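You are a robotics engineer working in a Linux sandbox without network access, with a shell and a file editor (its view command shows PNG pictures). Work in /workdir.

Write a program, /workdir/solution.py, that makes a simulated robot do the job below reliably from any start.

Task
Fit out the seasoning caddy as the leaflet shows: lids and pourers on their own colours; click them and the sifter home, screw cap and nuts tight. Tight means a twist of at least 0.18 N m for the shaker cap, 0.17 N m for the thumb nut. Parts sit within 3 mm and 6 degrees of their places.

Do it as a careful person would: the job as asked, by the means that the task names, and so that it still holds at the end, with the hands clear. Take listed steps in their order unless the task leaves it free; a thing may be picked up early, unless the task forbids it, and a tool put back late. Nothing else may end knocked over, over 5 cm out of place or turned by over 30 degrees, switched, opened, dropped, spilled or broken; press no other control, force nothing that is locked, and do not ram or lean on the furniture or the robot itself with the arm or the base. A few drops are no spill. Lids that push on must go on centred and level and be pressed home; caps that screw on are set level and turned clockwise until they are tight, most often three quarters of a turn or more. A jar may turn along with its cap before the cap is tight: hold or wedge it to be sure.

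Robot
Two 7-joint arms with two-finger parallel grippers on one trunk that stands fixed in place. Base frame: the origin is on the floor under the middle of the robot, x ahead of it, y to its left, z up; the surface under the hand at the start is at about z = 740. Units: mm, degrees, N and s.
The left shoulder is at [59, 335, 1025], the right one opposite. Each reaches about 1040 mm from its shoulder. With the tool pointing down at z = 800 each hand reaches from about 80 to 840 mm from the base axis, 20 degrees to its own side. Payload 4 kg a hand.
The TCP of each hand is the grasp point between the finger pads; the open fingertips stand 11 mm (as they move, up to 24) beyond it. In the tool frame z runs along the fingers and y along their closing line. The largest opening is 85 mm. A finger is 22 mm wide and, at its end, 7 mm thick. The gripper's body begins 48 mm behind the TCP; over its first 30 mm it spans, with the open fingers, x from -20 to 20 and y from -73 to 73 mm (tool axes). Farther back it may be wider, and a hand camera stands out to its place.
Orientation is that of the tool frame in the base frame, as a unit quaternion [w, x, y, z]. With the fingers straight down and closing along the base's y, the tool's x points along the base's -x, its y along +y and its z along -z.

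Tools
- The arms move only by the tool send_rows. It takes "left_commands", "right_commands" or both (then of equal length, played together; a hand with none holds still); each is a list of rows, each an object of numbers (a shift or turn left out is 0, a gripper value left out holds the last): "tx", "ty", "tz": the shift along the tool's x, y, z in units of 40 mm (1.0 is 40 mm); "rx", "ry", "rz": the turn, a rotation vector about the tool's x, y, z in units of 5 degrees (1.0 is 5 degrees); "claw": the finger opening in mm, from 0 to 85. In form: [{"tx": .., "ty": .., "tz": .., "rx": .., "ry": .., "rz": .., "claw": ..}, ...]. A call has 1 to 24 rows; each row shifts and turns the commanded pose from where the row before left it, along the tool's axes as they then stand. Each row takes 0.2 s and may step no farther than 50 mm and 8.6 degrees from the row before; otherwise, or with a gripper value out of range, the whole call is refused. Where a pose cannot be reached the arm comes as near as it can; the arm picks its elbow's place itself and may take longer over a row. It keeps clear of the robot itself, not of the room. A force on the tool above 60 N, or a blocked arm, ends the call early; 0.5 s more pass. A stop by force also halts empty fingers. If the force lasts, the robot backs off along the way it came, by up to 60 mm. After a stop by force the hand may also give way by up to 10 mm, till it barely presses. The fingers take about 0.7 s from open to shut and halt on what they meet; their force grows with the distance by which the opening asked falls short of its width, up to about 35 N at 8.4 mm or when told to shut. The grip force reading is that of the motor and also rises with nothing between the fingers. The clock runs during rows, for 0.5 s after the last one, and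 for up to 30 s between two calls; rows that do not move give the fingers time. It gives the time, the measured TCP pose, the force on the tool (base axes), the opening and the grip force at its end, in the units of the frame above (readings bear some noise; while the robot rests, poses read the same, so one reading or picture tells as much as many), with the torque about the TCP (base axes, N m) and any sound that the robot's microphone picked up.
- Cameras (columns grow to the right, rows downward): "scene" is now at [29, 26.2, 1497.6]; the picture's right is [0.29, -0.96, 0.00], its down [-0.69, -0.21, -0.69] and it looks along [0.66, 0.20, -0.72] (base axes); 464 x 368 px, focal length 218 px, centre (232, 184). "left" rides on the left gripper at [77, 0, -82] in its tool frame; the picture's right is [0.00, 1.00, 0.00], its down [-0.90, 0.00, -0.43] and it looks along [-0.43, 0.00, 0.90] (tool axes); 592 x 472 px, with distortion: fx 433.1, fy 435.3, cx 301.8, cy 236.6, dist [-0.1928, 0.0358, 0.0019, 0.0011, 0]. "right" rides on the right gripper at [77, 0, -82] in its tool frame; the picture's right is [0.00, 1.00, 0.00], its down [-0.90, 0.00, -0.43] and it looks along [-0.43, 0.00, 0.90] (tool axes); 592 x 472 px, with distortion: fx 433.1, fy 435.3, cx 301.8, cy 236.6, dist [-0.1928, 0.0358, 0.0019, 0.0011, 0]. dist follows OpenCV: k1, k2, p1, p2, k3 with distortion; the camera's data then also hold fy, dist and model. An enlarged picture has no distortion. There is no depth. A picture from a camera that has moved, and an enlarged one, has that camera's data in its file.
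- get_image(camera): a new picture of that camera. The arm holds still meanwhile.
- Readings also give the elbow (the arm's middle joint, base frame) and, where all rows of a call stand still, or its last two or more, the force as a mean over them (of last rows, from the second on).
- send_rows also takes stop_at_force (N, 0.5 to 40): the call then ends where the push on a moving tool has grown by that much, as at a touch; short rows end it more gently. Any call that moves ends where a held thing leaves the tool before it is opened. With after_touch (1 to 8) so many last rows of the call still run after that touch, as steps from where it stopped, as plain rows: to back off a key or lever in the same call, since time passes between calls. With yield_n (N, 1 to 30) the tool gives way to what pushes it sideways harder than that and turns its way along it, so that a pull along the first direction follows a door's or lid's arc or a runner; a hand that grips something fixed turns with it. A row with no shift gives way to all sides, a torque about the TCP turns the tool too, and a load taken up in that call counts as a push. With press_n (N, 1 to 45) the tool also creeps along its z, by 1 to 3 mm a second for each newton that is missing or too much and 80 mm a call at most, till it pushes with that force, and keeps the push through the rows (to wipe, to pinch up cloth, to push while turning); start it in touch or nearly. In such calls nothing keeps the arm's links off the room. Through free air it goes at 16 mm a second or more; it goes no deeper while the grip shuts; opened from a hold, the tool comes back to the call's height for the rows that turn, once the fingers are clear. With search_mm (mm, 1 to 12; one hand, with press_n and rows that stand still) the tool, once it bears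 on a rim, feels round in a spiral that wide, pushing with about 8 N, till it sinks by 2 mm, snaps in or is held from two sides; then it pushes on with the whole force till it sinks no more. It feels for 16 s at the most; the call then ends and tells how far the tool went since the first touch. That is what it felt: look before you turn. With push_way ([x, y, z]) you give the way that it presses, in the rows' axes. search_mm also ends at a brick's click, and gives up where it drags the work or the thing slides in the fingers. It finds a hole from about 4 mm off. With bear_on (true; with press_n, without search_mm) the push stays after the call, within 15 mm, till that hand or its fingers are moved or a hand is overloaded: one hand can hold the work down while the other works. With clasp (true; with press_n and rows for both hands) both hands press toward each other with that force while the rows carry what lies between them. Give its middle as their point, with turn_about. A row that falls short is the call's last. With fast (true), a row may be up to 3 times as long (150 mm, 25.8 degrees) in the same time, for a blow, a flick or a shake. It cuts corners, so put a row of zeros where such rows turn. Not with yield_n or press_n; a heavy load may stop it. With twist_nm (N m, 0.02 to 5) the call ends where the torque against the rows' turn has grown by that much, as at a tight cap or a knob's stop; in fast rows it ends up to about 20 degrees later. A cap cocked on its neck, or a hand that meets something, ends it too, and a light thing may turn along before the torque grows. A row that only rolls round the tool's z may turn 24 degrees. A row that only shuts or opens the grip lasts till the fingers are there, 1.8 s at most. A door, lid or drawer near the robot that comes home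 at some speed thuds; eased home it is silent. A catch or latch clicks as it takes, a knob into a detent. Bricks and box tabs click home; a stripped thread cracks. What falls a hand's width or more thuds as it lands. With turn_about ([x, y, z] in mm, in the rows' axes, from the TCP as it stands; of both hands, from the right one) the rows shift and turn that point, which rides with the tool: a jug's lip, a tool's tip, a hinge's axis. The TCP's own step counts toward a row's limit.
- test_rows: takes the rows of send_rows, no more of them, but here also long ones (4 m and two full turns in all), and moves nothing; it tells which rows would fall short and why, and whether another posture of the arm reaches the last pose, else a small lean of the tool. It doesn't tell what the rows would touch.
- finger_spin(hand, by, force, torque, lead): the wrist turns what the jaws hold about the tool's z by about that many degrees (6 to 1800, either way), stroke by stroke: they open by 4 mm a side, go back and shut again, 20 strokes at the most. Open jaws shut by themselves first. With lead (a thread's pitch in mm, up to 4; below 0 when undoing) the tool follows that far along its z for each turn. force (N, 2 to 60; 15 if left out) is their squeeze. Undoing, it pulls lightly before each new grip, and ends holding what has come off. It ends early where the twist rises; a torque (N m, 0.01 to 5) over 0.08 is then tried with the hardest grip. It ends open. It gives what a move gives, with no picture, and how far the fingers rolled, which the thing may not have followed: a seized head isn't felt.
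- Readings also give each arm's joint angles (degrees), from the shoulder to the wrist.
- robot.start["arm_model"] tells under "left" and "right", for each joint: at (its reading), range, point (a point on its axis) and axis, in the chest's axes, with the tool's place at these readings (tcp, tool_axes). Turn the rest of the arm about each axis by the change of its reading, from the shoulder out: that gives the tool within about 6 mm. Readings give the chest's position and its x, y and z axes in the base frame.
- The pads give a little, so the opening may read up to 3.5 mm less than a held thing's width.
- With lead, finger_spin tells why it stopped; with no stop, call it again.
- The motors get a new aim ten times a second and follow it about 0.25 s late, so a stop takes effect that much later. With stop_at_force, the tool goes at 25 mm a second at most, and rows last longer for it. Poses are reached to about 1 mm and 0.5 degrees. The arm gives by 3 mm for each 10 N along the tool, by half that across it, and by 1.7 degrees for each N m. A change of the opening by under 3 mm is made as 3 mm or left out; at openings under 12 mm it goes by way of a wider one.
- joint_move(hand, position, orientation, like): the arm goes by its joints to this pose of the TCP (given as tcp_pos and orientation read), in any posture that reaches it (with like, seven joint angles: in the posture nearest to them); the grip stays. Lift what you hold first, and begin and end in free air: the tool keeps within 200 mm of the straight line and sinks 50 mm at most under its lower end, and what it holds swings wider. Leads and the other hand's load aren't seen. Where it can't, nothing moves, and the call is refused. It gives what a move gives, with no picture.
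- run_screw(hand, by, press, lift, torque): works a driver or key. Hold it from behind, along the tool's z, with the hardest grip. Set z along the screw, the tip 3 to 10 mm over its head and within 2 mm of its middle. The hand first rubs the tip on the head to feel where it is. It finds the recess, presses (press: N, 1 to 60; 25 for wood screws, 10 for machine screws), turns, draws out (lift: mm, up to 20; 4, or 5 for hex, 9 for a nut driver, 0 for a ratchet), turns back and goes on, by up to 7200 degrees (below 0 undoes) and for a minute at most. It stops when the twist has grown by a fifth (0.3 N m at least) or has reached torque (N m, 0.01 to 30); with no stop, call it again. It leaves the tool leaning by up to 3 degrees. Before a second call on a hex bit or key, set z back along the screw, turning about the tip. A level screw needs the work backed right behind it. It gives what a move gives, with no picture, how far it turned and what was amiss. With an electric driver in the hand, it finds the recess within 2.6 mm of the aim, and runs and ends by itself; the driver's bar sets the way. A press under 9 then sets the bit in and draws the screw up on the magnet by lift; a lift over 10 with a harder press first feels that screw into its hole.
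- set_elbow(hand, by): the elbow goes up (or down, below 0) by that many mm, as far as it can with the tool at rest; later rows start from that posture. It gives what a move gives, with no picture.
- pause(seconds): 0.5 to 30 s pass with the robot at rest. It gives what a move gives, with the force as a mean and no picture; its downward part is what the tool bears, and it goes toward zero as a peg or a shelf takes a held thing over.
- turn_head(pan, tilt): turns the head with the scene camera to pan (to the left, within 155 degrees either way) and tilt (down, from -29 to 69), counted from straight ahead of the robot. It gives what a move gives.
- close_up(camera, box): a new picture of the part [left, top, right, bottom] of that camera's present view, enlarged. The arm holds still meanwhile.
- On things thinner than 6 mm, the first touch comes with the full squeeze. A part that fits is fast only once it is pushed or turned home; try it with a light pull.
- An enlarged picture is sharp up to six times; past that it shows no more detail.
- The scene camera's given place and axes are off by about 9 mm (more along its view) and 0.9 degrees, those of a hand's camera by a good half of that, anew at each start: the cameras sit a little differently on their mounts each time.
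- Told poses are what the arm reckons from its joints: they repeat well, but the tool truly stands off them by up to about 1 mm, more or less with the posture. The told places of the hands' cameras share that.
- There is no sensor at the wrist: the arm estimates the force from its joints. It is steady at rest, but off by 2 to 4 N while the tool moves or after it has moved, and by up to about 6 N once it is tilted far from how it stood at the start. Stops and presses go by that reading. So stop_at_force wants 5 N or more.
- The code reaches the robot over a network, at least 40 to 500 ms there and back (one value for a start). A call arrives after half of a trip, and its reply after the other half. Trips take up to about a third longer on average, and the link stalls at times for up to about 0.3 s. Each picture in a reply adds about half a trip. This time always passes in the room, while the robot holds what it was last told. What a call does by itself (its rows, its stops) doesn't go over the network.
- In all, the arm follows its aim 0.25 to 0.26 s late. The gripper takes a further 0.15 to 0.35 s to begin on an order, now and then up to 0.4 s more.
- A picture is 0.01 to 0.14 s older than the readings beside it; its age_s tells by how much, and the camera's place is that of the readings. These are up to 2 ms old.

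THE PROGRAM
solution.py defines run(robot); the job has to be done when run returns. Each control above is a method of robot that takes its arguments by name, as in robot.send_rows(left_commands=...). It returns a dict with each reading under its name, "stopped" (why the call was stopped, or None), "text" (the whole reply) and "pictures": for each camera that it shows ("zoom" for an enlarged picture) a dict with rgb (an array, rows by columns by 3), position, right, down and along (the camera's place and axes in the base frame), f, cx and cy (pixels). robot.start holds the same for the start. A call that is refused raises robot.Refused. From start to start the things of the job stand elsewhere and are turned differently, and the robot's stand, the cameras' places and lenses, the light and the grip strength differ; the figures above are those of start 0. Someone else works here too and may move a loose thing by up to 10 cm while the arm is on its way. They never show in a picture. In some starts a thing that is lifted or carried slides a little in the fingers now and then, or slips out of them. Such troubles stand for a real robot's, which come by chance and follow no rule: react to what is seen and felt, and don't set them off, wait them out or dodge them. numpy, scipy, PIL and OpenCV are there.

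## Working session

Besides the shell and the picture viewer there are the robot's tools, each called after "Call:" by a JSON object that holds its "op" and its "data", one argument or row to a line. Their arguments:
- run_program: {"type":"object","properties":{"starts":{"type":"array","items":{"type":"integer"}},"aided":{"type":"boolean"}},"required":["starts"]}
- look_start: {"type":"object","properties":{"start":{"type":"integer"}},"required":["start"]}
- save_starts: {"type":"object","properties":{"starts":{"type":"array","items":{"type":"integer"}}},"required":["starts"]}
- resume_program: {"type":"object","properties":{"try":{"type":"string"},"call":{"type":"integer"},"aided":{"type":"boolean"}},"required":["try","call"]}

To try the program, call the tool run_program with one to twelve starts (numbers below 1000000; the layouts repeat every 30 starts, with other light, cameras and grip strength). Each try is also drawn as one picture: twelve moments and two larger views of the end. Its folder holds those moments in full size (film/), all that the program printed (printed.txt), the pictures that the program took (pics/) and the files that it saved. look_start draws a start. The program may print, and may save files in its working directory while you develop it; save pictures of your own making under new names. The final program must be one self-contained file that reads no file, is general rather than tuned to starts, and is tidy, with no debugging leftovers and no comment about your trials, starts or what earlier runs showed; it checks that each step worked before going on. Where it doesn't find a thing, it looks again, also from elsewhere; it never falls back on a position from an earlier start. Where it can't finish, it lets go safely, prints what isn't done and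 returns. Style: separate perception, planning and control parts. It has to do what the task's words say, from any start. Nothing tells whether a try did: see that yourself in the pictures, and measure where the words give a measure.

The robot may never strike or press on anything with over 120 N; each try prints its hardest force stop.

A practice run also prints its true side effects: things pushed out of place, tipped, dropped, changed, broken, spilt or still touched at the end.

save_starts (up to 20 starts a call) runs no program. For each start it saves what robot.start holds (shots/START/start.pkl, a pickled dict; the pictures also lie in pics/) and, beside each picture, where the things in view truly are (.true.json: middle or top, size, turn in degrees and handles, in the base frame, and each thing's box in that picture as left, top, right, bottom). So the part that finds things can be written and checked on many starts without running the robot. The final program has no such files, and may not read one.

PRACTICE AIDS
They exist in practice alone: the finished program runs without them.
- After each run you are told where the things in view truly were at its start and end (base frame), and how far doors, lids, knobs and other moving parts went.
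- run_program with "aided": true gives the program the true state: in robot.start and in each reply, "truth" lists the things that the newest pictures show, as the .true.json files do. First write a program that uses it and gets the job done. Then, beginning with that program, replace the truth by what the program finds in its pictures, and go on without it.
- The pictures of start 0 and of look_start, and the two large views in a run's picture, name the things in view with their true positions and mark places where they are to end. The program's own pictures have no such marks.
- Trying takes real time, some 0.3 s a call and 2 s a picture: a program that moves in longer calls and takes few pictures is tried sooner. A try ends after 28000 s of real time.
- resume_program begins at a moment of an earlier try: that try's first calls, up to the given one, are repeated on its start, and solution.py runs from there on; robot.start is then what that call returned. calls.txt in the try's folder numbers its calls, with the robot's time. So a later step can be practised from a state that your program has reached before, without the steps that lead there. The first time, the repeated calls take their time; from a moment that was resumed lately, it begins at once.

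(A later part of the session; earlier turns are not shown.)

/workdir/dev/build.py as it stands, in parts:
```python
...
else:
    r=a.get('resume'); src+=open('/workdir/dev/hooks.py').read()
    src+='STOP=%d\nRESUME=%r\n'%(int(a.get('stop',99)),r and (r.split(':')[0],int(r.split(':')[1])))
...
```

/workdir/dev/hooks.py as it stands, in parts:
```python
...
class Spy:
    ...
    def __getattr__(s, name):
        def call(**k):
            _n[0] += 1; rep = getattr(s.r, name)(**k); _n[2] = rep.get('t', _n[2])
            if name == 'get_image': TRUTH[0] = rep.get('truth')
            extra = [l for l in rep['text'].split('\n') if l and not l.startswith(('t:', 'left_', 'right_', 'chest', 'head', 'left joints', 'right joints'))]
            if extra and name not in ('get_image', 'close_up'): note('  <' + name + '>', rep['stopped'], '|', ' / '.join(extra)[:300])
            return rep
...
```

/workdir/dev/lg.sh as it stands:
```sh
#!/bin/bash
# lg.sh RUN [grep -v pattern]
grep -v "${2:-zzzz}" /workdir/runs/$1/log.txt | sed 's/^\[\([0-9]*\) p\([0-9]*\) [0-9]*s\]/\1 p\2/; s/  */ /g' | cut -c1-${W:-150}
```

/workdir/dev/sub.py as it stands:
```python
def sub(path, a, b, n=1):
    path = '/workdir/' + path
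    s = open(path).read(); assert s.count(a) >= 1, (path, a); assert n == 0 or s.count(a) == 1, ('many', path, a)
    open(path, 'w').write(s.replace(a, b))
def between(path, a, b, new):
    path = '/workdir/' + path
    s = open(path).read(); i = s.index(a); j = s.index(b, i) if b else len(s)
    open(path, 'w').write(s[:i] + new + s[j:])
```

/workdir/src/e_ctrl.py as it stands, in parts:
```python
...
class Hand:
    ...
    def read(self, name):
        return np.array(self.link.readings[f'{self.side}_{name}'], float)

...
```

```bash
cd /workdir; for r in $(ls runs | tail -1); do echo $r; W=130 bash dev/lg.sh $r 'found\|route\|grip\|held\|miss\|press\|pick'; done
```

```text
031_start2
134 p33 =========== step 3 black cruet call 134 real 348
142 p35 refresh black cruet [-0.19 -0.23 0. ] 0.00 0.54
147 p36 refresh tray [-0.22 -0.18 0. ] -0.00 0.75
153 p36 down [-0.68 -0.1 -0.02] [-1.4 -1. 6. ]
157 p37 refresh black cruet [1.7 0.15 0. ] -0.00 0.35
157 p37 =========== step 4 green cruet call 157 real 418
167 p39 refresh green cruet [ 0.65 -1.7 0. ] 0.00 0.35
171 p40 refresh tray [0.98 1.21 0. ] 0.04 0.64
175 p40 down [-0.15 0.01 -0.12] [-1.1 1. 3.8]
179 p41 refresh green cruet [ 1.76 -1.05 0. ] -0.00 0.37
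179 p41 =========== step 5 shaker call 179 real 481
185 p43 refresh shaker [-0.18 -0.9 0. ] 0.00 0.56
189 p44 refresh tray [-0.13 -0.56 0. ] 0.10 0.66
193 p44 down [-0.34 0.22 0.07] [ 1. -0.4 2.5]
197 p45 refresh shaker [0.03 0.29 0. ] -0.00 0.47
197 p45 =========== step 6 black pourer call 197 real 538
206 p47 refresh black pourer [-0.44 0.07 0. ] 0.00 0.58
210 p48 refresh black cruet [-1.78 -0.98 0. ] -0.00 0.43
214 p48 down [ 0.39 -0.11 -0.23] [-1. -1.3 3.4]
220 p49 refresh black pourer [ 0.44 -0.07 0. ] -0.00 0.54
226 p49 <send_rows> None | heard: snap
229 p49 =========== step 7 green pourer call 229 real 617
236 p51 refresh green pourer [-0.55 -0.42 0. ] 0.00 0.54
240 p52 refresh green cruet [-1.49 0.93 0. ] -0.00 0.38
244 p52 down [-0.21 0.35 -0.23] [-1.9 -1.2 3. ]
250 p53 refresh green pourer [-0.04 0.19 0. ] -0.00 0.49
256 p53 <send_rows> None | heard: snap
259 p53 =========== step 8 sifter call 259 real 688
266 p55 refresh sifter [-0.43 -0.19 0. ] 0.00 0.56
269 p56 refresh shaker [-1.7 0.67 0. ] -0.00 0.54
273 p56 down [ 0.13 -0.31 0.64] [-0.4 0.6 2.2]
279 p57 refresh sifter [-1.13 0.16 0. ] -0.00 0.41
285 p57 <send_rows> None | heard: snap
288 p57 =========== step 9 cap call 288 real 758
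296 p59 refresh cap [-0.41 -0.1 0. ] 0.00 0.62
300 p60 refresh shaker [ 0.61 -0.38 0. ] -0.00 0.53
308 p60 down [-0.2 0.42 -0.45] [0.7 1.5 0.2]
314 p61 refresh cap [0.32 0.86 0. ] -0.00 0.52
319 p61 spun [-0.41 -0.05 -2.11] [ 1.1 -1.8 11.7]
328 p61 spun [-0.51 -0.05 -2.31] [-0.8 0. 11.7]
337 p61 spun [-1.11 -0.65 -2.01] [-0.5 -0.1 14.4]
343 p62 refresh tray [-0.35 0.16 0. ] -0.15 0.72
343 p62 refresh black cruet [0.26 0.4 0. ] -0.00 0.39
343 p62 refresh green cruet [0.02 0.01 0. ] -0.00 0.43
343 p62 refresh shaker [0.84 1.18 0. ] -0.00 0.53
343 p62 jars [ 0.18 -0.43] [ 0.29 -0.1 ] [-0.21 1.77]
368 p63 refresh tray [3.46 7.45 0. ] 1.62 0.70
370 p64 refresh tray [-0.06 0.12 0. ] 0.04 0.74
370 p64 refresh black cruet [-0.08 -0.06 0. ] -0.00 0.40
370 p64 refresh green cruet [-0.16 -0.15 0. ] -0.00 0.43
370 p64 refresh shaker [-1.52 0.04 0. ] -0.00 0.52
370 p64 jars [ 0.11 -0.49] [ 0.13 -0.24] [-1.78 1.8 ]
388 p64 <send_rows> stopped in row 9 (left hand): the arm was blocked; the commanded pose is now the measured one | stops so far: 
389 p64 <send_rows> None | stops so far: 1
390 p64 <send_rows> None | stops so far: 1
391 p64 <send_rows> None | stops so far: 1
392 p64 <send_rows> None | stops so far: 1
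393 p64 <send_rows> None | stops so far: 1
394 p64 <send_rows> None | stops so far: 1
395 p65 refresh tray [2.92 7.6 0. ] 1.49 0.69
396 p65 <send_rows> None | stops so far: 1
397 p66 refresh tray [ 0.1 -0.2 0. ] 0.04 0.71
397 p66 refresh black cruet [ 0.14 -0.27 0. ] -0.00 0.38
397 p66 refresh green cruet [-0.05 -0.22 0. ] -0.00 0.42
397 p66 refresh shaker [6.28 4.44 0. ] -0.00 0.56
397 p66 jars [ 0.26 -0.76] [ 0.09 -0.45] [4.45 6.19]
398 p66 <send_rows> None | stops so far: 1
399 p66 <send_rows> None | stops so far: 1
400 p66 <send_rows> None | stops so far: 1
401 p66 <send_rows> None | stops so far: 1
402 p66 <send_rows> None | stops so far: 1
403 p66 <send_rows> None | stops so far: 1
404 p66 <send_rows> None | stops so far: 1
405 p66 <send_rows> None | stops so far: 1
406 p66 <send_rows> None | stops so far: 1
407 p66 <send_rows> None | stops so far: 1
408 p66 <send_rows> None | stops so far: 1
409 p66 <send_rows> None | stops so far: 1
410 p66 <send_rows> None | stops so far: 1
411 p66 <send_rows> None | stops so far: 1
412 p66 <send_rows> None | stops so far: 1
413 p66 <send_rows> None | stops so far: 1
414 p66 <send_rows> None | stops so far: 1
414 p66 force 19.6 [-0.82 -0.81 -0.6 -0.99 -0.75 -0.97 -0.74]
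415 p66 <send_rows> None | stops so far: 1
416 p66 <send_rows> None | stops so far: 1
417 p66 <send_rows> None | stops so far: 1
418 p66 <send_rows> None | stops so far: 1
419 p66 <send_rows> None | stops so far: 1
420 p66 <send_rows> None | stops so far: 1
420 p66 force 0.0 [-0.82 -0.81 -0.6 -0.99 -0.75 -0.97 -0.74 -0.47 -0.47 -0.49 -0.49 -0.48]
420 p66 twist 0.33
421 p66 <send_rows> None | stops so far: 1
422 p66 <send_rows> None | stops so far: 1
423 p66 <send_rows> None | stops so far: 1
424 p66 <send_rows> None | stops so far: 1
425 p66 <send_rows> None | stops so far: 1
426 p66 <send_rows> None | stops so far: 1
427 p66 <send_rows> None | stops so far: 1
428 p66 <send_rows> None | stops so far: 1
428 p66 force 20.1 [-0.88 -0.82 -0.56 -0.76 -0.56 -0.93 -0.64]
429 p66 <send_rows> None | stops so far: 1
430 p66 <send_rows> None | stops so far: 1
431 p66 <send_rows> None | stops so far: 1
432 p66 <send_rows> None | stops so far: 1
433 p66 <send_rows> None | stops so far: 1
434 p66 <send_rows> None | stops so far: 1
434 p66 force 0.0 [-0.88 -0.82 -0.56 -0.76 -0.56 -0.93 -0.64 -0.43 -0.43 -0.43 -0.41 -0.42]
434 p66 twist 0.27
435 p66 <send_rows> None | stops so far: 1
436 p66 <send_rows> None | stops so far: 1
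437 p66 <send_rows> None | stops so far: 1
438 p66 <send_rows> None | stops so far: 1
439 p66 <send_rows> None | stops so far: 1
440 p66 <send_rows> None | stops so far: 1
441 p66 <send_rows> None | stops so far: 1
442 p67 refresh tray [-0.02 0.06 0. ] 0.00 0.73
442 p67 refresh black cruet [-0.12 0.07 0. ] -0.00 0.40
442 p67 refresh green cruet [-0.01 0.02 0. ] -0.00 0.43
442 p67 refresh shaker [-1.22 0.06 0. ] -0.00 0.56
442 p67 jars [ 0.14 -0.69] [ 0.08 -0.43] [3.22 6.25]
443 p67 <send_rows> None | stops so far: 1
444 p67 <send_rows> None | stops so far: 1
445 p67 <send_rows> None | stops so far: 1
446 p67 <send_rows> None | stops so far: 1
447 p67 <send_rows> None | stops so far: 1
448 p67 <send_rows> None | stops so far: 1
449 p67 <send_rows> None | stops so far: 1
450 p67 <send_rows> None | stops so far: 1
451 p67 <send_rows> None | stops so far: 1
452 p68 refresh tray [-0.12 0.15 0. ] -0.01 0.73
452 p68 refresh black cruet [ 0.06 -0.1 0. ] -0.00 0.39
452 p68 refresh green cruet [ 0.09 -0. 0. ] -0.00 0.42
452 p68 refresh shaker [0.05 0.23 0. ] -0.00 0.53
452 p68 jars [ 0.2 -0.79] [ 0.16 -0.44] [0.05 0.23]
452 p68 =========== step 10 blue pot call 452 real 1371
453 p68 <send_rows> None | stops so far: 1
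454 p68 <send_rows> None | stops so far: 1
456 p69 <send_rows> None | stops so far: 1
457 p69 <send_rows> None | stops so far: 1
458 p69 <send_rows> None | stops so far: 1
459 p70 refresh blue pot [-0.82 -0.52 0. ] 0.00 0.65
460 p70 <send_rows> None | stops so far: 1
461 p70 <send_rows> None | stops so far: 1
462 p70 <send_rows> None | stops so far: 1
463 p70 <send_rows> None | stops so far: 1
464 p70 <send_rows> None | stops so far: 1
465 p71 refresh tray [ 0.02 -0.05 0. ] -0.01 0.65
466 p71 <send_rows> None | stops so far: 1
467 p71 <send_rows> None | stops so far: 1
468 p71 <send_rows> None | stops so far: 1
469 p71 <send_rows> None | stops so far: 1
470 p71 <send_rows> None | stops so far: 1
471 p71 <send_rows> None | stops so far: 1
471 p71 down [-0.14 -0.02 -0.23] [2.2 0.3 3.2]
472 p71 <send_rows> None | stops so far: 1
473 p71 <send_rows> None | stops so far: 1
474 p71 <send_rows> None | stops so far: 1
475 p72 refresh blue pot [0.59 0.29 0. ] -0.00 0.58
475 p72 =========== step 11 pink pot call 475 real 1446
476 p72 <send_rows> None | stops so far: 1
478 p73 <send_rows> None | stops so far: 1
479 p73 <send_rows> None | stops so far: 1
480 p73 <send_rows> None | stops so far: 1
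481 p74 refresh pink pot [-0.55 0.05 0. ] 0.00 0.50
482 p74 <send_rows> None | stops so far: 1
483 p74 <send_rows> None | stops so far: 1
484 p74 <send_rows> None | stops so far: 1
485 p75 refresh tray [-0.04 0.32 0. ] -0.03 0.71
486 p75 <send_rows> None | stops so far: 1
487 p75 <send_rows> None | stops so far: 1
488 p75 <send_rows> None | stops so far: 1
489 p75 <send_rows> None | stops so far: 1
489 p75 down [ 0.73 0.01 -0.1 ] [0.1 0.7 3.1]
490 p75 <send_rows> None | stops so far: 1
491 p75 <send_rows> None | stops so far: 1
492 p75 <send_rows> None | stops so far: 1
493 p76 refresh pink pot [1.42 0.75 0. ] -0.00 0.61
493 p76 =========== step 12 yellow pot call 493 real 1488
494 p76 <send_rows> None | stops so far: 1
495 p76 <send_rows> None | stops so far: 1
496 p76 <send_rows> None | stops so far: 1
497 p76 <send_rows> None | stops so far: 1
499 p77 <send_rows> None | stops so far: 1
500 p77 <send_rows> None | stops so far: 1
501 p77 <send_rows> None | stops so far: 1
502 p78 refresh yellow pot [ 0.87 -1.69 0. ] 0.00 0.51
503 p78 <send_rows> None | stops so far: 1
504 p78 <send_rows> None | stops so far: 1
505 p78 <send_rows> None | stops so far: 1
506 p79 refresh tray [ 0.36 -0.53 0. ] 0.17 0.63
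507 p79 <send_rows> None | stops so far: 1
508 p79 <send_rows> None | stops so far: 1
509 p79 <send_rows> None | stops so far: 1
510 p79 <send_rows> None | stops so far: 1
510 p79 down [ 0.18 -0.31 -0.16] [-0.4 -1.2 2.9]
511 p79 <send_rows> None | stops so far: 1
512 p79 <send_rows> None | stops so far: 1
513 p79 <send_rows> None | stops so far: 1
514 p80 refresh yellow pot [ 0.71 -0.33 0. ] -0.00 0.64
514 p80 =========== step 13 blue lid call 514 real 1526
515 p80 <send_rows> None | stops so far: 1
516 p80 <send_rows> None | stops so far: 1
517 p80 <send_rows> None | stops so far: 1
518 p80 <send_rows> None | stops so far: 1
520 p81 <send_rows> None | stops so far: 1
521 p81 <send_rows> None | stops so far: 1
522 p81 <send_rows> None | stops so far: 1
523 p82 refresh blue lid [ 0.39 -0.12 0. ] 0.00 0.56
524 p82 <send_rows> None | stops so far: 1
525 p82 <send_rows> None | stops so far: 1
526 p82 <send_rows> None | stops so far: 1
527 p83 refresh blue pot [-0.56 0.58 0. ] -0.00 0.54
528 p83 <send_rows> None | stops so far: 1
529 p83 <send_rows> None | stops so far: 1
530 p83 <send_rows> None | stops so far: 1
531 p83 <send_rows> None | stops so far: 1
531 p83 down [-0.02 -0.16 0.35] [-1.1 0.9 2.8]
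532 p83 <send_rows> None | heard: snap / stops so far: 1
533 p83 <send_rows> None | stops so far: 1
534 p83 <send_rows> None | stops so far: 1
535 p83 <send_rows> None | stops so far: 1
536 p83 <send_rows> None | stops so far: 1
537 p84 refresh blue lid [0.13 0.2 0. ] -0.00 0.56
538 p84 <send_rows> None | stops so far: 1
539 p84 <send_rows> None | stops so far: 1
540 p84 <send_rows> None | stops so far: 1
541 p84 <send_rows> None | stops so far: 1
542 p84 <send_rows> None | stops so far: 1
543 p84 <send_rows> None | stops so far: 1
544 p84 <send_rows> None | stops so far: 1
544 p84 =========== step 14 pink lid call 544 real 1583
545 p84 <send_rows> None | stops so far: 1
547 p85 <send_rows> None | stops so far: 1
548 p85 <send_rows> None | stops so far: 1
549 p85 <send_rows> None | stops so far: 1
550 p86 refresh pink lid [-0.14 0.34 0. ] 0.00 0.55
551 p86 <send_rows> None | stops so far: 1
552 p86 <send_rows> None | stops so far: 1
553 p86 <send_rows> None | stops so far: 1
554 p87 refresh pink pot [-0.03 0.67 0. ] -0.00 0.61
555 p87 <send_rows> None | stops so far: 1
556 p87 <send_rows> None | stops so far: 1
557 p87 <send_rows> None | stops so far: 1
558 p87 <send_rows> None | stops so far: 1
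558 p87 down [0.6 0.16 0.41] [0.8 0. 3.5]
559 p87 <send_rows> None | heard: snap / stops so far: 1
560 p87 <send_rows> None | stops so far: 1
561 p87 <send_rows> None | stops so far: 1
562 p87 <send_rows> None | stops so far: 1
563 p87 <send_rows> None | stops so far: 1
564 p88 refresh pink lid [0.53 0.89 0. ] -0.00 0.45
565 p88 <send_rows> None | stops so far: 1
566 p88 <send_rows> None | stops so far: 1
567 p88 <send_rows> None | stops so far: 1
568 p88 <send_rows> None | stops so far: 1
569 p88 <send_rows> None | stops so far: 1
570 p88 <send_rows> None | stops so far: 1
571 p88 <send_rows> None | stops so far: 1
571 p88 =========== step 15 yellow lid call 571 real 1639
572 p88 <send_rows> None | stops so far: 1
573 p88 <send_rows> None | stops so far: 1
575 p89 <send_rows> None | stops so far: 1
576 p89 <send_rows> None | stops so far: 1
577 p89 <send_rows> None | stops so far: 1
578 p90 refresh yellow lid [-0.16 -0.04 0. ] 0.00 0.55
579 p90 <send_rows> None | stops so far: 1
580 p90 <send_rows> None | stops so far: 1
581 p90 <send_rows> None | stops so far: 1
582 p91 refresh yellow pot [-1.45 0.17 0. ] -0.00 0.55
583 p91 <send_rows> None | stops so far: 1
584 p91 <send_rows> None | stops so far: 1
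585 p91 <send_rows> None | stops so far: 1
586 p91 <send_rows> None | stops so far: 1
586 p91 down [-0.06 0.32 0.17] [-0.2 0.5 3.8]
587 p91 <send_rows> None | heard: snap / stops so far: 1
588 p91 <send_rows> None | stops so far: 1
589 p91 <send_rows> None | stops so far: 1
590 p91 <send_rows> None | stops so far: 1
591 p91 <send_rows> None | stops so far: 1
592 p92 refresh yellow lid [-0.15 0.95 0. ] -0.00 0.50
593 p92 <send_rows> None | stops so far: 1
594 p92 <send_rows> None | stops so far: 1
595 p92 <send_rows> None | stops so far: 1
596 p92 <send_rows> None | stops so far: 1
597 p92 <send_rows> None | stops so far: 1
598 p92 <send_rows> None | stops so far: 1
599 p92 <send_rows> None | stops so far: 1
600 p92 <send_rows> None | stops so far: 1
600 p92 =========== step 16 handle call 600 real 1696
601 p92 <send_rows> None | stops so far: 1
602 p92 <send_rows> None | stops so far: 1
603 p93 refresh tray [-0.26 0.1 0. ] -0.12 0.72
603 p93 refresh black cruet [ 1.07 -0.76 0. ] -0.00 0.41
603 p93 refresh green cruet [ 0.11 -0.07 0. ] -0.00 0.44
603 p93 refresh shaker [0.03 0.04 0. ] -0.00 0.54
603 p93 refresh blue pot [0.87 0.97 0. ] -0.00 0.39
603 p93 refresh pink pot [1.26 0.41 0. ] -0.00 0.44
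603 p93 refresh yellow pot [ 0.63 -0.35 0. ] -0.00 0.50
603 p93 jars [ 1.27 -1.55] [ 0.27 -0.5 ] [0.09 0.27] [0.91 1.84] [2.65 1.84] [-0.12 -0.51]
604 p93 <send_rows> None | stops so far: 1
605 p93 <send_rows> None | stops so far: 1
606 p93 <send_rows> None | stops so far: 1
607 p93 <send_rows> None | stops so far: 1
608 p93 <send_rows> None | stops so far: 1
609 p93 <send_rows> None | stops so far: 1
610 p93 <send_rows> None | stops so far: 1
611 p93 <send_rows> None | stops so far: 1
612 p93 <send_rows> None | stops so far: 1
613 p93 <send_rows> None | stops so far: 1
614 p93 <send_rows> None | stops so far: 1
615 p93 <send_rows> None | stops so far: 1
616 p93 <send_rows> None | stops so far: 1
617 p93 <send_rows> None | stops so far: 1
618 p93 <send_rows> None | stops so far: 1
619 p93 <send_rows> None | stops so far: 1
620 p93 <send_rows> None | stops so far: 1
621 p93 <send_rows> None | stops so far: 1
622 p93 <send_rows> None | stops so far: 1
623 p93 <send_rows> None | stops so far: 1
624 p93 <send_rows> None | stops so far: 1
< truncated lines 324-851 >
...2 p148 <send_rows> None | stops so far: 1
1103 p148 <send_rows> None | stops so far: 1
1104 p148 <send_rows> None | stops so far: 1
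1105 p148 <send_rows> None | stops so far: 1
1106 p148 <send_rows> None | stops so far: 1
1107 p148 <send_rows> None | stops so far: 1
1108 p148 <send_rows> None | stops so far: 1
1110 p148 <send_rows> None | stops so far: 1
1111 p148 <send_rows> None | stops so far: 1
1112 p148 <send_rows> None | stops so far: 1
1113 p149 refresh tray [-0.3 0.9 0. ] -0.77 0.70
1114 p149 <send_rows> None | stops so far: 1
1115 p149 <send_rows> None | stops so far: 1
1116 p150 refresh thumb nut [0.03 0.02 0. ] -0.00 0.59
1117 p150 <send_rows> None | stops so far: 1
1118 p150 <send_rows> None | stops so far: 1
1119 p150 <send_rows> None | stops so far: 1
1120 p150 <send_rows> None | stops so far: 1
1121 p150 <send_rows> None | stops so far: 1
1122 p150 <send_rows> None | stops so far: 1
1123 p150 <send_rows> None | stops so far: 1
1124 p150 <send_rows> None | stops so far: 1
1125 p150 <send_rows> None | stops so far: 1
1126 p150 <send_rows> None | stops so far: 1
1128 p150 <send_rows> None | stops so far: 1
1129 p150 <send_rows> None | stops so far: 1
1130 p150 <send_rows> None | stops so far: 1
1131 p150 <send_rows> None | stops so far: 1
1132 p151 refresh tray [-0.37 -0.42 0. ] -0.32 0.71
1133 p151 <send_rows> None | stops so far: 1
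1134 p151 <send_rows> None | stops so far: 1
1135 p152 refresh thumb nut [0.02 0.22 0. ] -0.00 0.58
1136 p152 <send_rows> None | stops so far: 1
1137 p152 <send_rows> None | stops so far: 1
1138 p152 <send_rows> None | stops so far: 1
1139 p152 <send_rows> None | stops so far: 1
1140 p152 <send_rows> None | stops so far: 1
1141 p152 <send_rows> None | stops so far: 1
1142 p152 <send_rows> None | stops so far: 1
1143 p152 <send_rows> None | stops so far: 1
1144 p152 <send_rows> None | stops so far: 1
1145 p152 <send_rows> None | stops so far: 1
1146 p152 <send_rows> None | stops so far: 1
1147 p152 <send_rows> None | stops so far: 1
1148 p153 nut [ -2.31 150.73 37.37] 0.60 [-0.3 -0.5 0.9]
1149 p153 <send_rows> None | stops so far: 1
1150 p153 <send_rows> None | stops so far: 1
1151 p153 <send_rows> None | stops so far: 1
1152 p153 <send_rows> None | stops so far: 1
1153 p153 <send_rows> None | stops so far: 1
1154 p153 <send_rows> None | stops so far: 1
1155 p153 <send_rows> None | stops so far: 1
1156 p153 <send_rows> None | stops so far: 1
1157 p153 <send_rows> None | stops so far: 1
1158 p153 <send_rows> None | stops so far: 1
1158 p153 force 24.5 [-0.02 0.04 -0.12 0.2 0.17 0.28 0.13]
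1159 p153 <send_rows> None | stops so far: 1
1160 p153 <send_rows> None | stops so far: 1
1161 p153 <send_rows> None | stops so far: 1
1162 p153 <send_rows> None | stops so far: 1
1163 p153 <send_rows> None | stops so far: 1
1164 p153 <send_rows> None | stops so far: 1
1164 p153 force 0.0 [-0.02 0.04 -0.12 0.2 0.17 0.28 0.13 0. 0.12 0.13 -0.06 0.06]
1165 p153 <send_rows> None | stops so far: 1
1166 p153 <send_rows> None | stops so far: 1
1167 p153 <send_rows> None | stops so far: 1
1168 p153 <send_rows> None | stops so far: 1
1169 p153 <send_rows> None | stops so far: 1
1170 p153 <send_rows> None | stops so far: 1
1171 p153 <send_rows> None | stops so far: 1
1172 p153 <send_rows> None | stops so far: 1
1173 p153 <send_rows> None | stops so far: 1
1174 p153 <send_rows> None | stops so far: 1
1175 p153 <send_rows> None | stops so far: 1
1176 p154 nut [ -2.36 150.74 37.46] 0.63 [ 2.2 0.9 -1. ]
1177 p154 <send_rows> None | stops so far: 1
1178 p154 <send_rows> None | stops so far: 1
1179 p154 <send_rows> None | stops so far: 1
1180 p154 <send_rows> None | stops so far: 1
1181 p154 <send_rows> None | stops so far: 1
1182 p154 <send_rows> None | stops so far: 1
1183 p154 <send_rows> None | stops so far: 1
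1184 p154 <send_rows> None | stops so far: 1
1185 p154 <send_rows> None | stops so far: 1
1186 p154 <send_rows> None | stops so far: 1
1186 p154 force 24.4 [-0.04 -0.11 0.04 0.24 0.15 0.02 0.06]
1187 p154 <send_rows> None | stops so far: 1
1188 p154 <send_rows> None | stops so far: 1
1189 p154 <send_rows> None | stops so far: 1
1190 p154 <send_rows> None | stops so far: 1
1191 p154 <send_rows> None | stops so far: 1
1192 p154 <send_rows> None | stops so far: 1
1192 p154 force 0.0 [-0.04 -0.11 0.04 0.24 0.15 0.02 0.06 -0.12 0. -0.15 -0.16 -0.06]
1193 p154 <send_rows> None | stops so far: 1
1194 p154 <send_rows> None | stops so far: 1
1195 p154 <send_rows> None | stops so far: 1
1196 p154 <send_rows> None | stops so far: 1
1197 p154 <send_rows> None | stops so far: 1
1198 p154 <send_rows> None | stops so far: 1
1199 p154 <send_rows> None | stops so far: 1
1200 p154 <send_rows> None | stops so far: 1
1201 p154 <send_rows> None | stops so far: 1
1202 p154 <send_rows> None | stops so far: 1
1203 p154 <send_rows> None | stops so far: 1
1204 p155 nut [ -1.78 151.2 37.33] 0.58 [ 0.3 0. -0.3]
1205 p155 <send_rows> None | stops so far: 1
1206 p155 <send_rows> None | stops so far: 1
1207 p155 <send_rows> None | stops so far: 1
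1208 p155 <send_rows> None | stops so far: 1
1209 p155 <send_rows> None | stops so far: 1
1210 p155 <send_rows> None | stops so far: 1
1211 p155 <send_rows> None | stops so far: 1
1212 p155 <send_rows> None | stops so far: 1
1213 p155 <send_rows> None | stops so far: 1
1214 p155 <send_rows> None | stops so far: 1
1214 p155 force 24.9 [ 0.27 0.06 -0.25 0.18 0.19 0.16 0.12]
1215 p155 <send_rows> None | stops so far: 1
1216 p155 <send_rows> None | stops so far: 1
1217 p155 <send_rows> None | stops so far: 1
1218 p155 <send_rows> None | stops so far: 1
1219 p155 <send_rows> None | stops so far: 1
1220 p155 <send_rows> None | stops so far: 1
1220 p155 force 0.1 [ 0.27 0.06 -0.25 0.18 0.19 0.16 0.12 0.12 0.12 -0.1 -0.16 -0.08]
1221 p155 <send_rows> None | stops so far: 1
1222 p155 <send_rows> None | stops so far: 1
1223 p155 <send_rows> None | stops so far: 1
1224 p155 <send_rows> None | stops so far: 1
1225 p156 nut [ -1.82 151.22 37.05] 0.57 [ 1.5 -0.2 0.6]
1226 p156 <send_rows> None | stops so far: 1
1227 p156 <send_rows> None | stops so far: 1
1228 p156 <send_rows> None | stops so far: 1
1229 p156 <send_rows> None | stops so far: 1
1230 p156 <send_rows> None | stops so far: 1
1231 p156 <send_rows> None | stops so far: 1
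1232 p156 <send_rows> None | stops so far: 1
1233 p156 <send_rows> None | stops so far: 1
1234 p156 <send_rows> None | stops so far: 1
1234 p156 force 23.7 [ 0.19 0.07 -0.07 0.06 0.14 0.18 0.19]
1235 p156 <send_rows> None | stops so far: 1
1236 p156 <send_rows> None | stops so far: 1
1237 p156 <send_rows> None | stops so far: 1
1238 p156 <send_rows> None | stops so far: 1
1239 p156 <send_rows> None | stops so far: 1
1240 p156 <send_rows> None | stops so far: 1
1240 p156 force 0.0 [ 0.19 0.07 -0.07 0.06 0.14 0.18 0.19 0.02 -0.01 -0.01 0.11 0. ]
1241 p156 <send_rows> None | stops so far: 1
1242 p156 <send_rows> None | stops so far: 1
1243 p156 <send_rows> None | stops so far: 1
1244 p156 <send_rows> None | stops so far: 1
1245 p157 nut [ -1.86 151.19 37.26] 0.58 [ 1.6 1. -0.9]
1246 p157 <send_rows> None | stops so far: 1
1247 p157 <send_rows> None | stops so far: 1
1248 p157 <send_rows> None | stops so far: 1
1249 p157 <send_rows> None | stops so far: 1
1250 p157 <send_rows> None | stops so far: 1
1251 p157 <send_rows> None | stops so far: 1
1252 p157 <send_rows> None | stops so far: 1
1253 p157 <send_rows> None | stops so far: 1
1254 p157 <send_rows> None | stops so far: 1
1254 p157 force 23.4 [-0.02 0.01 0.01 0.21 0.33 0.23 0.23]
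1255 p157 <send_rows> None | stops so far: 1
1256 p157 <send_rows> None | stops so far: 1
1257 p157 <send_rows> None | stops so far: 1
1258 p157 <send_rows> None | stops so far: 1
1259 p157 <send_rows> None | stops so far: 1
1260 p157 <send_rows> None | stops so far: 1
1260 p157 force 0.1 [-0.02 0.01 0.01 0.21 0.33 0.23 0.23 0.06 0.14 0.06 0.11 0.08]
1261 p157 <send_rows> None | stops so far: 1
1262 p157 <send_rows> None | stops so far: 1
1263 p157 <send_rows> None | stops so far: 1
1264 p157 <send_rows> None | stops so far: 1
1265 p158 nut [ -2.15 150.93 37.34] 0.58 [2.2 0.2 0.3]
1266 p158 <send_rows> None | stops so far: 1
1267 p158 <send_rows> None | stops so far: 1
1268 p158 <send_rows> None | stops so far: 1
1269 p158 <send_rows> None | stops so far: 1
1270 p158 <send_rows> None | stops so far: 1
1271 p158 <send_rows> None | stops so far: 1
1272 p158 <send_rows> None | stops so far: 1
1273 p158 <send_rows> None | stops so far: 1
1274 p158 <send_rows> None | stops so far: 1
1275 p158 <send_rows> None | stops so far: 1
1275 p158 force 24.3 [0.27 0.1 0.14 0.11 0.29 0.29 0.25]
1276 p158 <send_rows> None | stops so far: 1
1277 p158 <send_rows> None | stops so far: 1
1278 p158 <send_rows> None | stops so far: 1
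1279 p158 <send_rows> None | stops so far: 1
1280 p158 <send_rows> None | stops so far: 1
1281 p158 <send_rows> None | stops so far: 1
1281 p158 force 0.0 [ 0.27 0.1 0.14 0.11 0.29 0.29 0.25 -0.08 -0.09 -0.15 -0.1 -0.2 ]
1282 p158 <send_rows> None | stops so far: 1
1283 p158 <send_rows> None | stops so far: 1
1284 p158 <send_rows> None | stops so far: 1
1285 p158 <send_rows> None | stops so far: 1
1286 p158 <send_rows> None | stops so far: 1
1287 p158 <send_rows> None | stops so far: 1
1288 p158 <send_rows> None | stops so far: 1
1289 p158 <send_rows> None | stops so far: 1
1289 p158 force 24.2 [-0.01 -0.04 -0.04 0.13 0.19 0.16 0.13]
1290 p158 <send_rows> None | stops so far: 1
1291 p158 <send_rows> None | stops so far: 1
1292 p158 <send_rows> None | stops so far: 1
1293 p158 <send_rows> None | stops so far: 1
1294 p158 <send_rows> None | stops so far: 1
1295 p158 <send_rows> None | stops so far: 1
1295 p158 force 0.1 [-0.01 -0.04 -0.04 0.13 0.19 0.16 0.13 -0.09 0.09 0.18 -0.18 0.15]
1296 p158 <send_rows> None | stops so far: 1
1297 p158 <send_rows> None | stops so far: 1
1298 p158 <send_rows> None | stops so far: 1
1299 p158 <send_rows> None | stops so far: 1
1300 p159 nut [ -2.26 150.82 36.8 ] 0.56 [ 0.9 2.4 -0.4]
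1301 p159 <send_rows> None | stops so far: 1
1302 p159 <send_rows> None | stops so far: 1
1303 p159 <send_rows> None | stops so far: 1
1304 p159 <send_rows> None | stops so far: 1
1305 p159 <send_rows> None | stops so far: 1
1306 p159 <send_rows> None | stops so far: 1
1307 p159 <send_rows> None | stops so far: 1
1308 p159 <send_rows> None | stops so far: 1
1309 p159 <send_rows> None | stops so far: 1
1309 p159 force 24.5 [-0.03 0.01 -0.08 0.01 0.25 0.02 0.11]
1310 p159 <send_rows> None | stops so far: 1
1311 p159 <send_rows> None | stops so far: 1
1312 p159 <send_rows> None | stops so far: 1
1313 p159 <send_rows> None | stops so far: 1
1314 p159 <send_rows> None | stops so far: 1
1315 p159 <send_rows> None | stops so far: 1
1315 p159 force 0.1 [-0.03 0.01 -0.08 0.01 0.25 0.02 0.11 -0.1 0.06 -0.01 -0.11 -0.09]
1316 p159 <send_rows> None | stops so far: 1
1317 p159 <send_rows> None | stops so far: 1
1318 p159 <send_rows> None | stops so far: 1
1319 p159 <send_rows> None | stops so far: 1
1320 p160 nut [ -1.91 151.12 36.95] 0.57 [1.1 0.1 0.6]
1321 p160 <send_rows> None | stops so far: 1
1322 p160 <send_rows> None | stops so far: 1
1323 p160 <send_rows> None | stops so far: 1
1324 p160 <send_rows> None | stops so far: 1
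1325 p160 <send_rows> None | stops so far: 1
1326 p160 <send_rows> None | stops so far: 1
1327 p160 <send_rows> None | stops so far: 1
1328 p160 <send_rows> None | stops so far: 1
1329 p160 <send_rows> None | stops so far: 1
1329 p160 force 22.4 [ 0.08 -0.03 0.1 0.21 0.39 0.31 0.25]
1330 p160 <send_rows> None | stops so far: 1
1331 p160 <send_rows> None | stops so far: 1
1332 p160 <send_rows> None | stops so far: 1
1333 p160 <send_rows> None | stops so far: 1
1334 p160 <send_rows> None | stops so far: 1
1335 p160 <send_rows> None | stops so far: 1
1335 p160 force 0.0 [ 0.08 -0.03 0.1 0.21 0.39 0.31 0.25 -0.03 0.03 -0.1 -0.13 -0.18]
1336 p160 <send_rows> None | stops so far: 1
1337 p160 <send_rows> None | stops so far: 1
1338 p160 <send_rows> None | stops so far: 1
1339 p160 <send_rows> None | stops so far: 1
1340 p160 <send_rows> None | stops so far: 1
1341 p160 <send_rows> None | stops so far: 1
1342 p160 <send_rows> None | stops so far: 1
1343 p160 <send_rows> None | stops so far: 1
1343 p160 force 22.6 [ 0.07 -0. 0.03 -0.09 0.32 0.39 0.12]
1344 p160 <send_rows> None | stops so far: 1
1345 p160 <send_rows> None | stops so far: 1
1346 p160 <send_rows> None | stops so far: 1
1347 p160 <send_rows> None | stops so far: 1
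1348 p160 <send_rows> None | stops so far: 1
1349 p160 <send_rows> None | stops so far: 1
1349 p160 force 0.0 [ 0.07 -0. 0.03 -0.09 0.32 0.39 0.12 -0.02 -0.02 0.13 0.14 -0.06]
1349 p160 TROUBLE it did not get tight
1350 p160 <send_rows> None | stops so far: 1
1351 p160 <send_rows> None | stops so far: 1
1352 p160 <send_rows> None | stops so far: 1
1353 p161 refresh tray [-3.04 1.1 0. ] -1.14 0.63
1354 p161 <send_rows> None | stops so far: 1
1355 p161 <send_rows> None | stops so far: 1
1356 p162 refresh thumb nut [ 0.07 -0.37 0. ] -0.00 0.60
1357 p162 <send_rows> None | stops so far: 1
1358 p162 <send_rows> None | stops so far: 1
1359 p162 <send_rows> None | stops so far: 1
1360 p162 <send_rows> None | stops so far: 1
1361 p162 <send_rows> None | stops so far: 1
1362 p162 <send_rows> None | stops so far: 1
1363 p162 <send_rows> None | stops so far: 1
1364 p162 <send_rows> None | stops so far: 1
1365 p162 <send_rows> None | stops so far: 1
1366 p162 <send_rows> None | stops so far: 1
1367 p162 <send_rows> None | stops so far: 1
1369 p162 <send_rows> None | stops so far: 1
1370 p162 <send_rows> None | stops so far: 1
1371 p162 <send_rows> None | stops so far: 1
1372 p163 refresh tray [0.18 1.22 0. ] -0.29 0.70
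1373 p163 <send_rows> None | stops so far: 1
1374 p163 <send_rows> None | stops so far: 1
1375 p164 refresh thumb nut [ 0.01 -0.11 0. ] -0.00 0.61
1376 p164 <send_rows> None | stops so far: 1
1377 p164 <send_rows> None | stops so far: 1
1378 p164 <send_rows> None | stops so far: 1
1379 p164 <send_rows> None | stops so far: 1
1380 p164 <send_rows> None | stops so far: 1
1381 p164 <send_rows> None | stops so far: 1
1382 p164 <send_rows> None | stops so far: 1
1383 p164 <send_rows> None | stops so far: 1
1384 p164 <send_rows> None | stops so far: 1
1385 p164 <send_rows> None | stops so far: 1
1386 p164 <send_rows> None | stops so far: 1
1387 p164 <send_rows> None | stops so far: 1
1388 p165 nut [ 1.32 150.24 37.27] 0.61 [2.3 0.6 0.8]
1389 p165 <send_rows> None | stops so far: 1
1390 p165 <send_rows> None | stops so far: 1
1391 p165 <send_rows> None | stops so far: 1
1392 p165 <send_rows> None | stops so far: 1
1393 p165 Traceback (most recent call last):
 File "solution.py", line 2243, in run
 checkpoint(job, thing); job.carry_out(thing, step, where)
 ~~~~~~~~~~~~~^^^^^^^^^^^^^^^^^^^^
 File "solution.py", line 1908, in carry_out
 raise Trouble(f'the {thing.name} could not be fitted')
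<run_path>.Trouble: the thumb nut could not be fitted

1393 p165 END real 4465
```

```bash
cd /workdir && python3 - <<'EOF'
exec(open('dev/sub.py').read())
sub('dev/hooks.py',"'right joints'))]","'right joints', 'stops so far'))]")
sub('dev/hooks.py',"if extra and name not in","if (extra or rep['stopped']) and name not in")
EOF
cat > dev/lg.sh <<'EOF'
#!/bin/bash
# lg.sh RUN [grep -v pattern]
grep -v "None | stops so far" /workdir/runs/$1/log.txt | grep -v "${2:-zzzz}" | sed 's/^\[\([0-9]*\) p\([0-9]*\) [0-9]*s\]/\1 p\2/; s/  */ /g' | cut -c1-${W:-150} | head -${N:-140}
EOF
N=1000 W=150 bash dev/lg.sh 031_start2 'found\|route\|grip\|miss\|press\|pick\|force 0\.\|refresh [a-z]* \(cruet\|pot\)\|refresh shaker' | sed -n '/step 16/,$p' | head -75; grep -n "TROUBLE\|blocked" runs/031_start2/log.txt | head -4 | cut -c1-200; sed -n '343,392p' runs/031_start2/calls.txt | cut -c1-60 | tr '\n' ';'
```

```text
600 p92 =========== step 16 handle call 600 real 1696
603 p93 refresh tray [-0.26 0.1 0. ] -0.12 0.72
603 p93 jars [ 1.27 -1.55] [ 0.27 -0.5 ] [0.09 0.27] [0.91 1.84] [2.65 1.84] [-0.12 -0.51]
626 p94 refresh tray [-0.09 0.22 0. ] -0.01 0.72
626 p94 jars [-1.62 0.72] [ 0.2 -0.45] [-0.11 0.31] [0.83 0.4 ] [ 0.77 -0.21] [-0.19 -0.38]
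632 p96 refresh handle [0.04 1.55 0. ] 0.04 0.54
632 p96 held [-0.31 0.37 0.52]
637 p97 refresh tray [-0.05 0.13 0. ] 0.04 0.72
641 p98 side view [0.46 0.44 0.45] 0.77
643 p99 side view [ 2.04 -0.51 0.92] 0.71
644 p99 <send_rows> None | right hand out of reach, approached as far as the arm can: row 6 (row 6: the arm would meet the robot's body; short by 13.0
645 p100 side view [1.7 0.18 1.52] 0.74
646 p100 <send_rows> None | right hand out of reach, approached as far as the arm can: row 6 (row 6: joint 4 at its end (1 is at the shoulder); short 
648 p100 handle support 0.64
648 p100 holes [-0.91 1.32 25.26] [-0.9 -1.07 24.77]
651 p100 down [ 0.51 -4.56 7.82] [-0.3 -2.2 13. ]
651 p100 TROUBLE the handle did not go down
657 p100 <send_rows> stopped in row 7 (left hand): the force on the tool changed by as much as was asked; the commanded pose now lies on the row's lin
657 p100 down [-0.44 -0.56 3.93] [0.7 0.3 1.8]
663 p101 refresh tray [0. 2.21 0. ] 0.14 0.72
665 p102 refresh tray [0.24 0.21 0. ] -0.00 0.73
665 p102 jars [-1.62 0.76] [ 0.17 -0.47] [0.05 0.32] [0.9 0.43] [ 0.77 -0.27] [-0.12 -0.44]
668 p103 refresh tray [-0.79 0.47 0. ] 0.02 0.67
682 p108 hunt handle [792.46 189.67 760. ] 5 0.45 [790.23 190.67 740. ] 0.00 [([790.0, 191.0, 801.0], -92.0, 0)]
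689 p110 refresh handle [0.09 1.23 0. ] -0.15 0.54
689 p110 held [-0.19 0.32 0.94]
694 p111 refresh tray [ 0.36 -0.2 0. ] -0.01 0.73
698 p112 side view [0.86 0.34 0.36] 0.77
700 p113 side view [ 2.38 -0.52 0.98] 0.72
701 p113 <send_rows> None | right hand out of reach, approached as far as the arm can: row 6 (row 6: the arm would meet the robot's body; short by 13.
702 p114 side view [ 1.61 -0.23 1.62] 0.74
703 p114 <send_rows> None | right hand out of reach, approached as far as the arm can: row 6 (row 6: joint 4, 7 at its end (1 is at the shoulder); sho
705 p114 handle support 0.64
705 p114 holes [-0.28 1.04 25.49] [-0.28 -0.5 24.35]
707 p114 <send_rows> stopped in row 4 (left hand): the force on the tool changed by as much as was asked; the commanded pose now lies on the row's lin
707 p114 down [ 0.32 0.12 14.16] [ 1.3 0.1 -3. ]
707 p114 TROUBLE the handle did not go down
713 p114 <send_rows> stopped in row 7 (left hand): the force on the tool changed by as much as was asked; the commanded pose now lies on the row's lin
713 p114 down [-1.11 -1.01 0.45] [1.2 0.1 0.9]
719 p115 refresh tray [ 0.22 -0.34 0. ] -0.02 0.72
721 p116 refresh tray [0.06 0.21 0. ] -0.01 0.72
721 p116 jars [-1.66 0.68] [ 0.19 -0.41] [0.08 0.38] [1.06 0.37] [ 0.81 -0.23] [-0.07 -0.36]
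724 p117 refresh tray [-0.89 0.05 0. ] 0.05 0.66
738 p122 hunt handle [790.05 189.69 760. ] 5 0.46 [790.25 190.71 740. ] 0.00 [([790.0, 191.0, 801.0], -92.0, 0)]
746 p124 refresh handle [0.82 1.27 0. ] -0.01 0.55
746 p124 held [-0.76 0.36 0.74]
751 p125 refresh tray [0.5 0.28 0. ] -0.02 0.74
757 p126 side view [ 0.83 -0.19 0.13] 0.78
759 p127 side view [ 0.68 -0.91 -1.11] 0.71
761 p128 side view [ 2.04 -1.26 -0.66] 0.77
762 p128 <send_rows> None | right hand out of reach, approached as far as the arm can: row 7 (row 7: joint 4 at its end (1 is at the shoulder); short 
764 p128 handle support 0.60
764 p128 holes [-1. 0.74 25.9 ] [-0.99 -1.18 25.67]
767 p128 down [-0.29 0.27 1.38] [-1.2 1.9 4.2]
770 p128 =========== step 17 thumb nut call 770 real 2249
773 p129 refresh tray [ 0.11 -0.67 0. ] -0.06 0.77
776 p130 refresh thumb nut [ 0.67 -0.81 0. ] 0.00 0.77
780 p131 refresh thumb nut [-0.19 -0.26 0. ] 0.00 0.66
780 p131 held [-0.15 0.21 -0.2 ]
783 p132 refresh tray [-0.64 -0.97 0. ] -0.26 0.58
787 p132 down [ 0.17 0.38 -0.03] [-0.6 -0.4 1.1]
793 p133 refresh thumb nut [0.02 0.59 0. ] -0.00 0.57
806 p134 nut [-15.49 149.8 40.49] 0.54 [0.5 0.4 0.9]
819 p135 nut [-15.34 149.98 38.52] 0.53 [0.1 1.2 0.5]
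832 p136 nut [-14.92 150.31 37.43] 0.63 [-0.2 1.1 0.1]
842 p136 force 21.0 [ 0.05 0.38 0.15 0.27 0.12 0.02 -0.05]
856 p136 force 21.1 [-0.11 0.25 0.27 0.14 0.17 0.03 -0.03]
867 p137 nut [-14.93 150.4 37.48] 0.62 [ 1.8 2.8 -0.8]
876 p137 force 20.9 [-0.36 -0. 0.15 0.09 0.15 0.1 -0.01]
887 p138 nut [-15.19 150.06 37.47] 0.60 [ 0.3 3. -0.9]
896 p138 force 24.5 [-0.22 0.02 0.27 0.26 0.16 0.03 -0.08]
907 p139 nut [-14.8 150.43 38.09] 0.63 [ 0.6 1. -1.3]
916 p139 force 19.9 [-0.04 -0.11 0.15 0.15 0.02 0.03 0.07]
927 p140 nut [-15.17 150.03 37.99] 0.63 [2.3 0.8 0.2]
936 p140 force 23.1 [0.05 0.03 0.16 0.22 0.28 0.03 0.03]
105:[359 p62 684s] TROUBLE the left hand was stopped in row 2 (left hand): the held thing left the tool
114:[387 p64 740s] TROUBLE the left hand was stopped in row 2 (left hand): the held thing left the tool
115:[388 p64 743s]   <send_rows> stopped in row 9 (left hand): the arm was blocked; the commanded pose is now the measured one | stops so far: 1 / stopped in row 9 (left hand): the arm was blocked; th
470:[651 p100 1209s] TROUBLE the handle did not go down
343 649.4 s get_image;344 651.5 s send_rows;345 656.0 s send_rows;346 661.4 s send_rows;347 662.6 s send_rows;348 664.5 s send_rows;349 666.5 s send_rows;350 668.4 s send_rows;351 670.6 s send_rows;352 672.6 s send_rows;353 674.3 s send_rows;354 675.5 s send_rows;355 676.8 s send_rows;356 678.5 s send_rows;357 679.8 s send_rows;358 681.6 s send_rows;359 684.0 s send_rows;360 686.8 s send_rows;361 688.3 s send_rows;362 691.0 s send_rows;363 692.2 s send_rows;364 697.6 s send_rows;365 698.7 s send_rows;366 699.9 s send_rows;367 702.7 s send_rows;368 703.1 s get_image;369 704.3 s send_rows;370 704.7 s get_image;371 706.8 s send_rows;372 711.2 s send_rows;373 716.9 s send_rows;374 717.9 s send_rows;375 719.8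 s send_rows;376 722.1 s send_rows;377 724.3 s send_rows;378 726.7 s send_rows;379 728.7 s send_rows;380 730.4 s send_rows;381 731.6 s send_rows;382 733.4 s send_rows;383 734.7 s send_rows;384 736.0 s send_rows;385 737.2 s send_rows;386 738.4 s send_rows;387 739.9 s send_rows;388 743.0 s send_rows;389 744.6 s send_rows;390 747.4 s send_rows;391 748.5 s send_rows;392 754.0 s send_rows;
```

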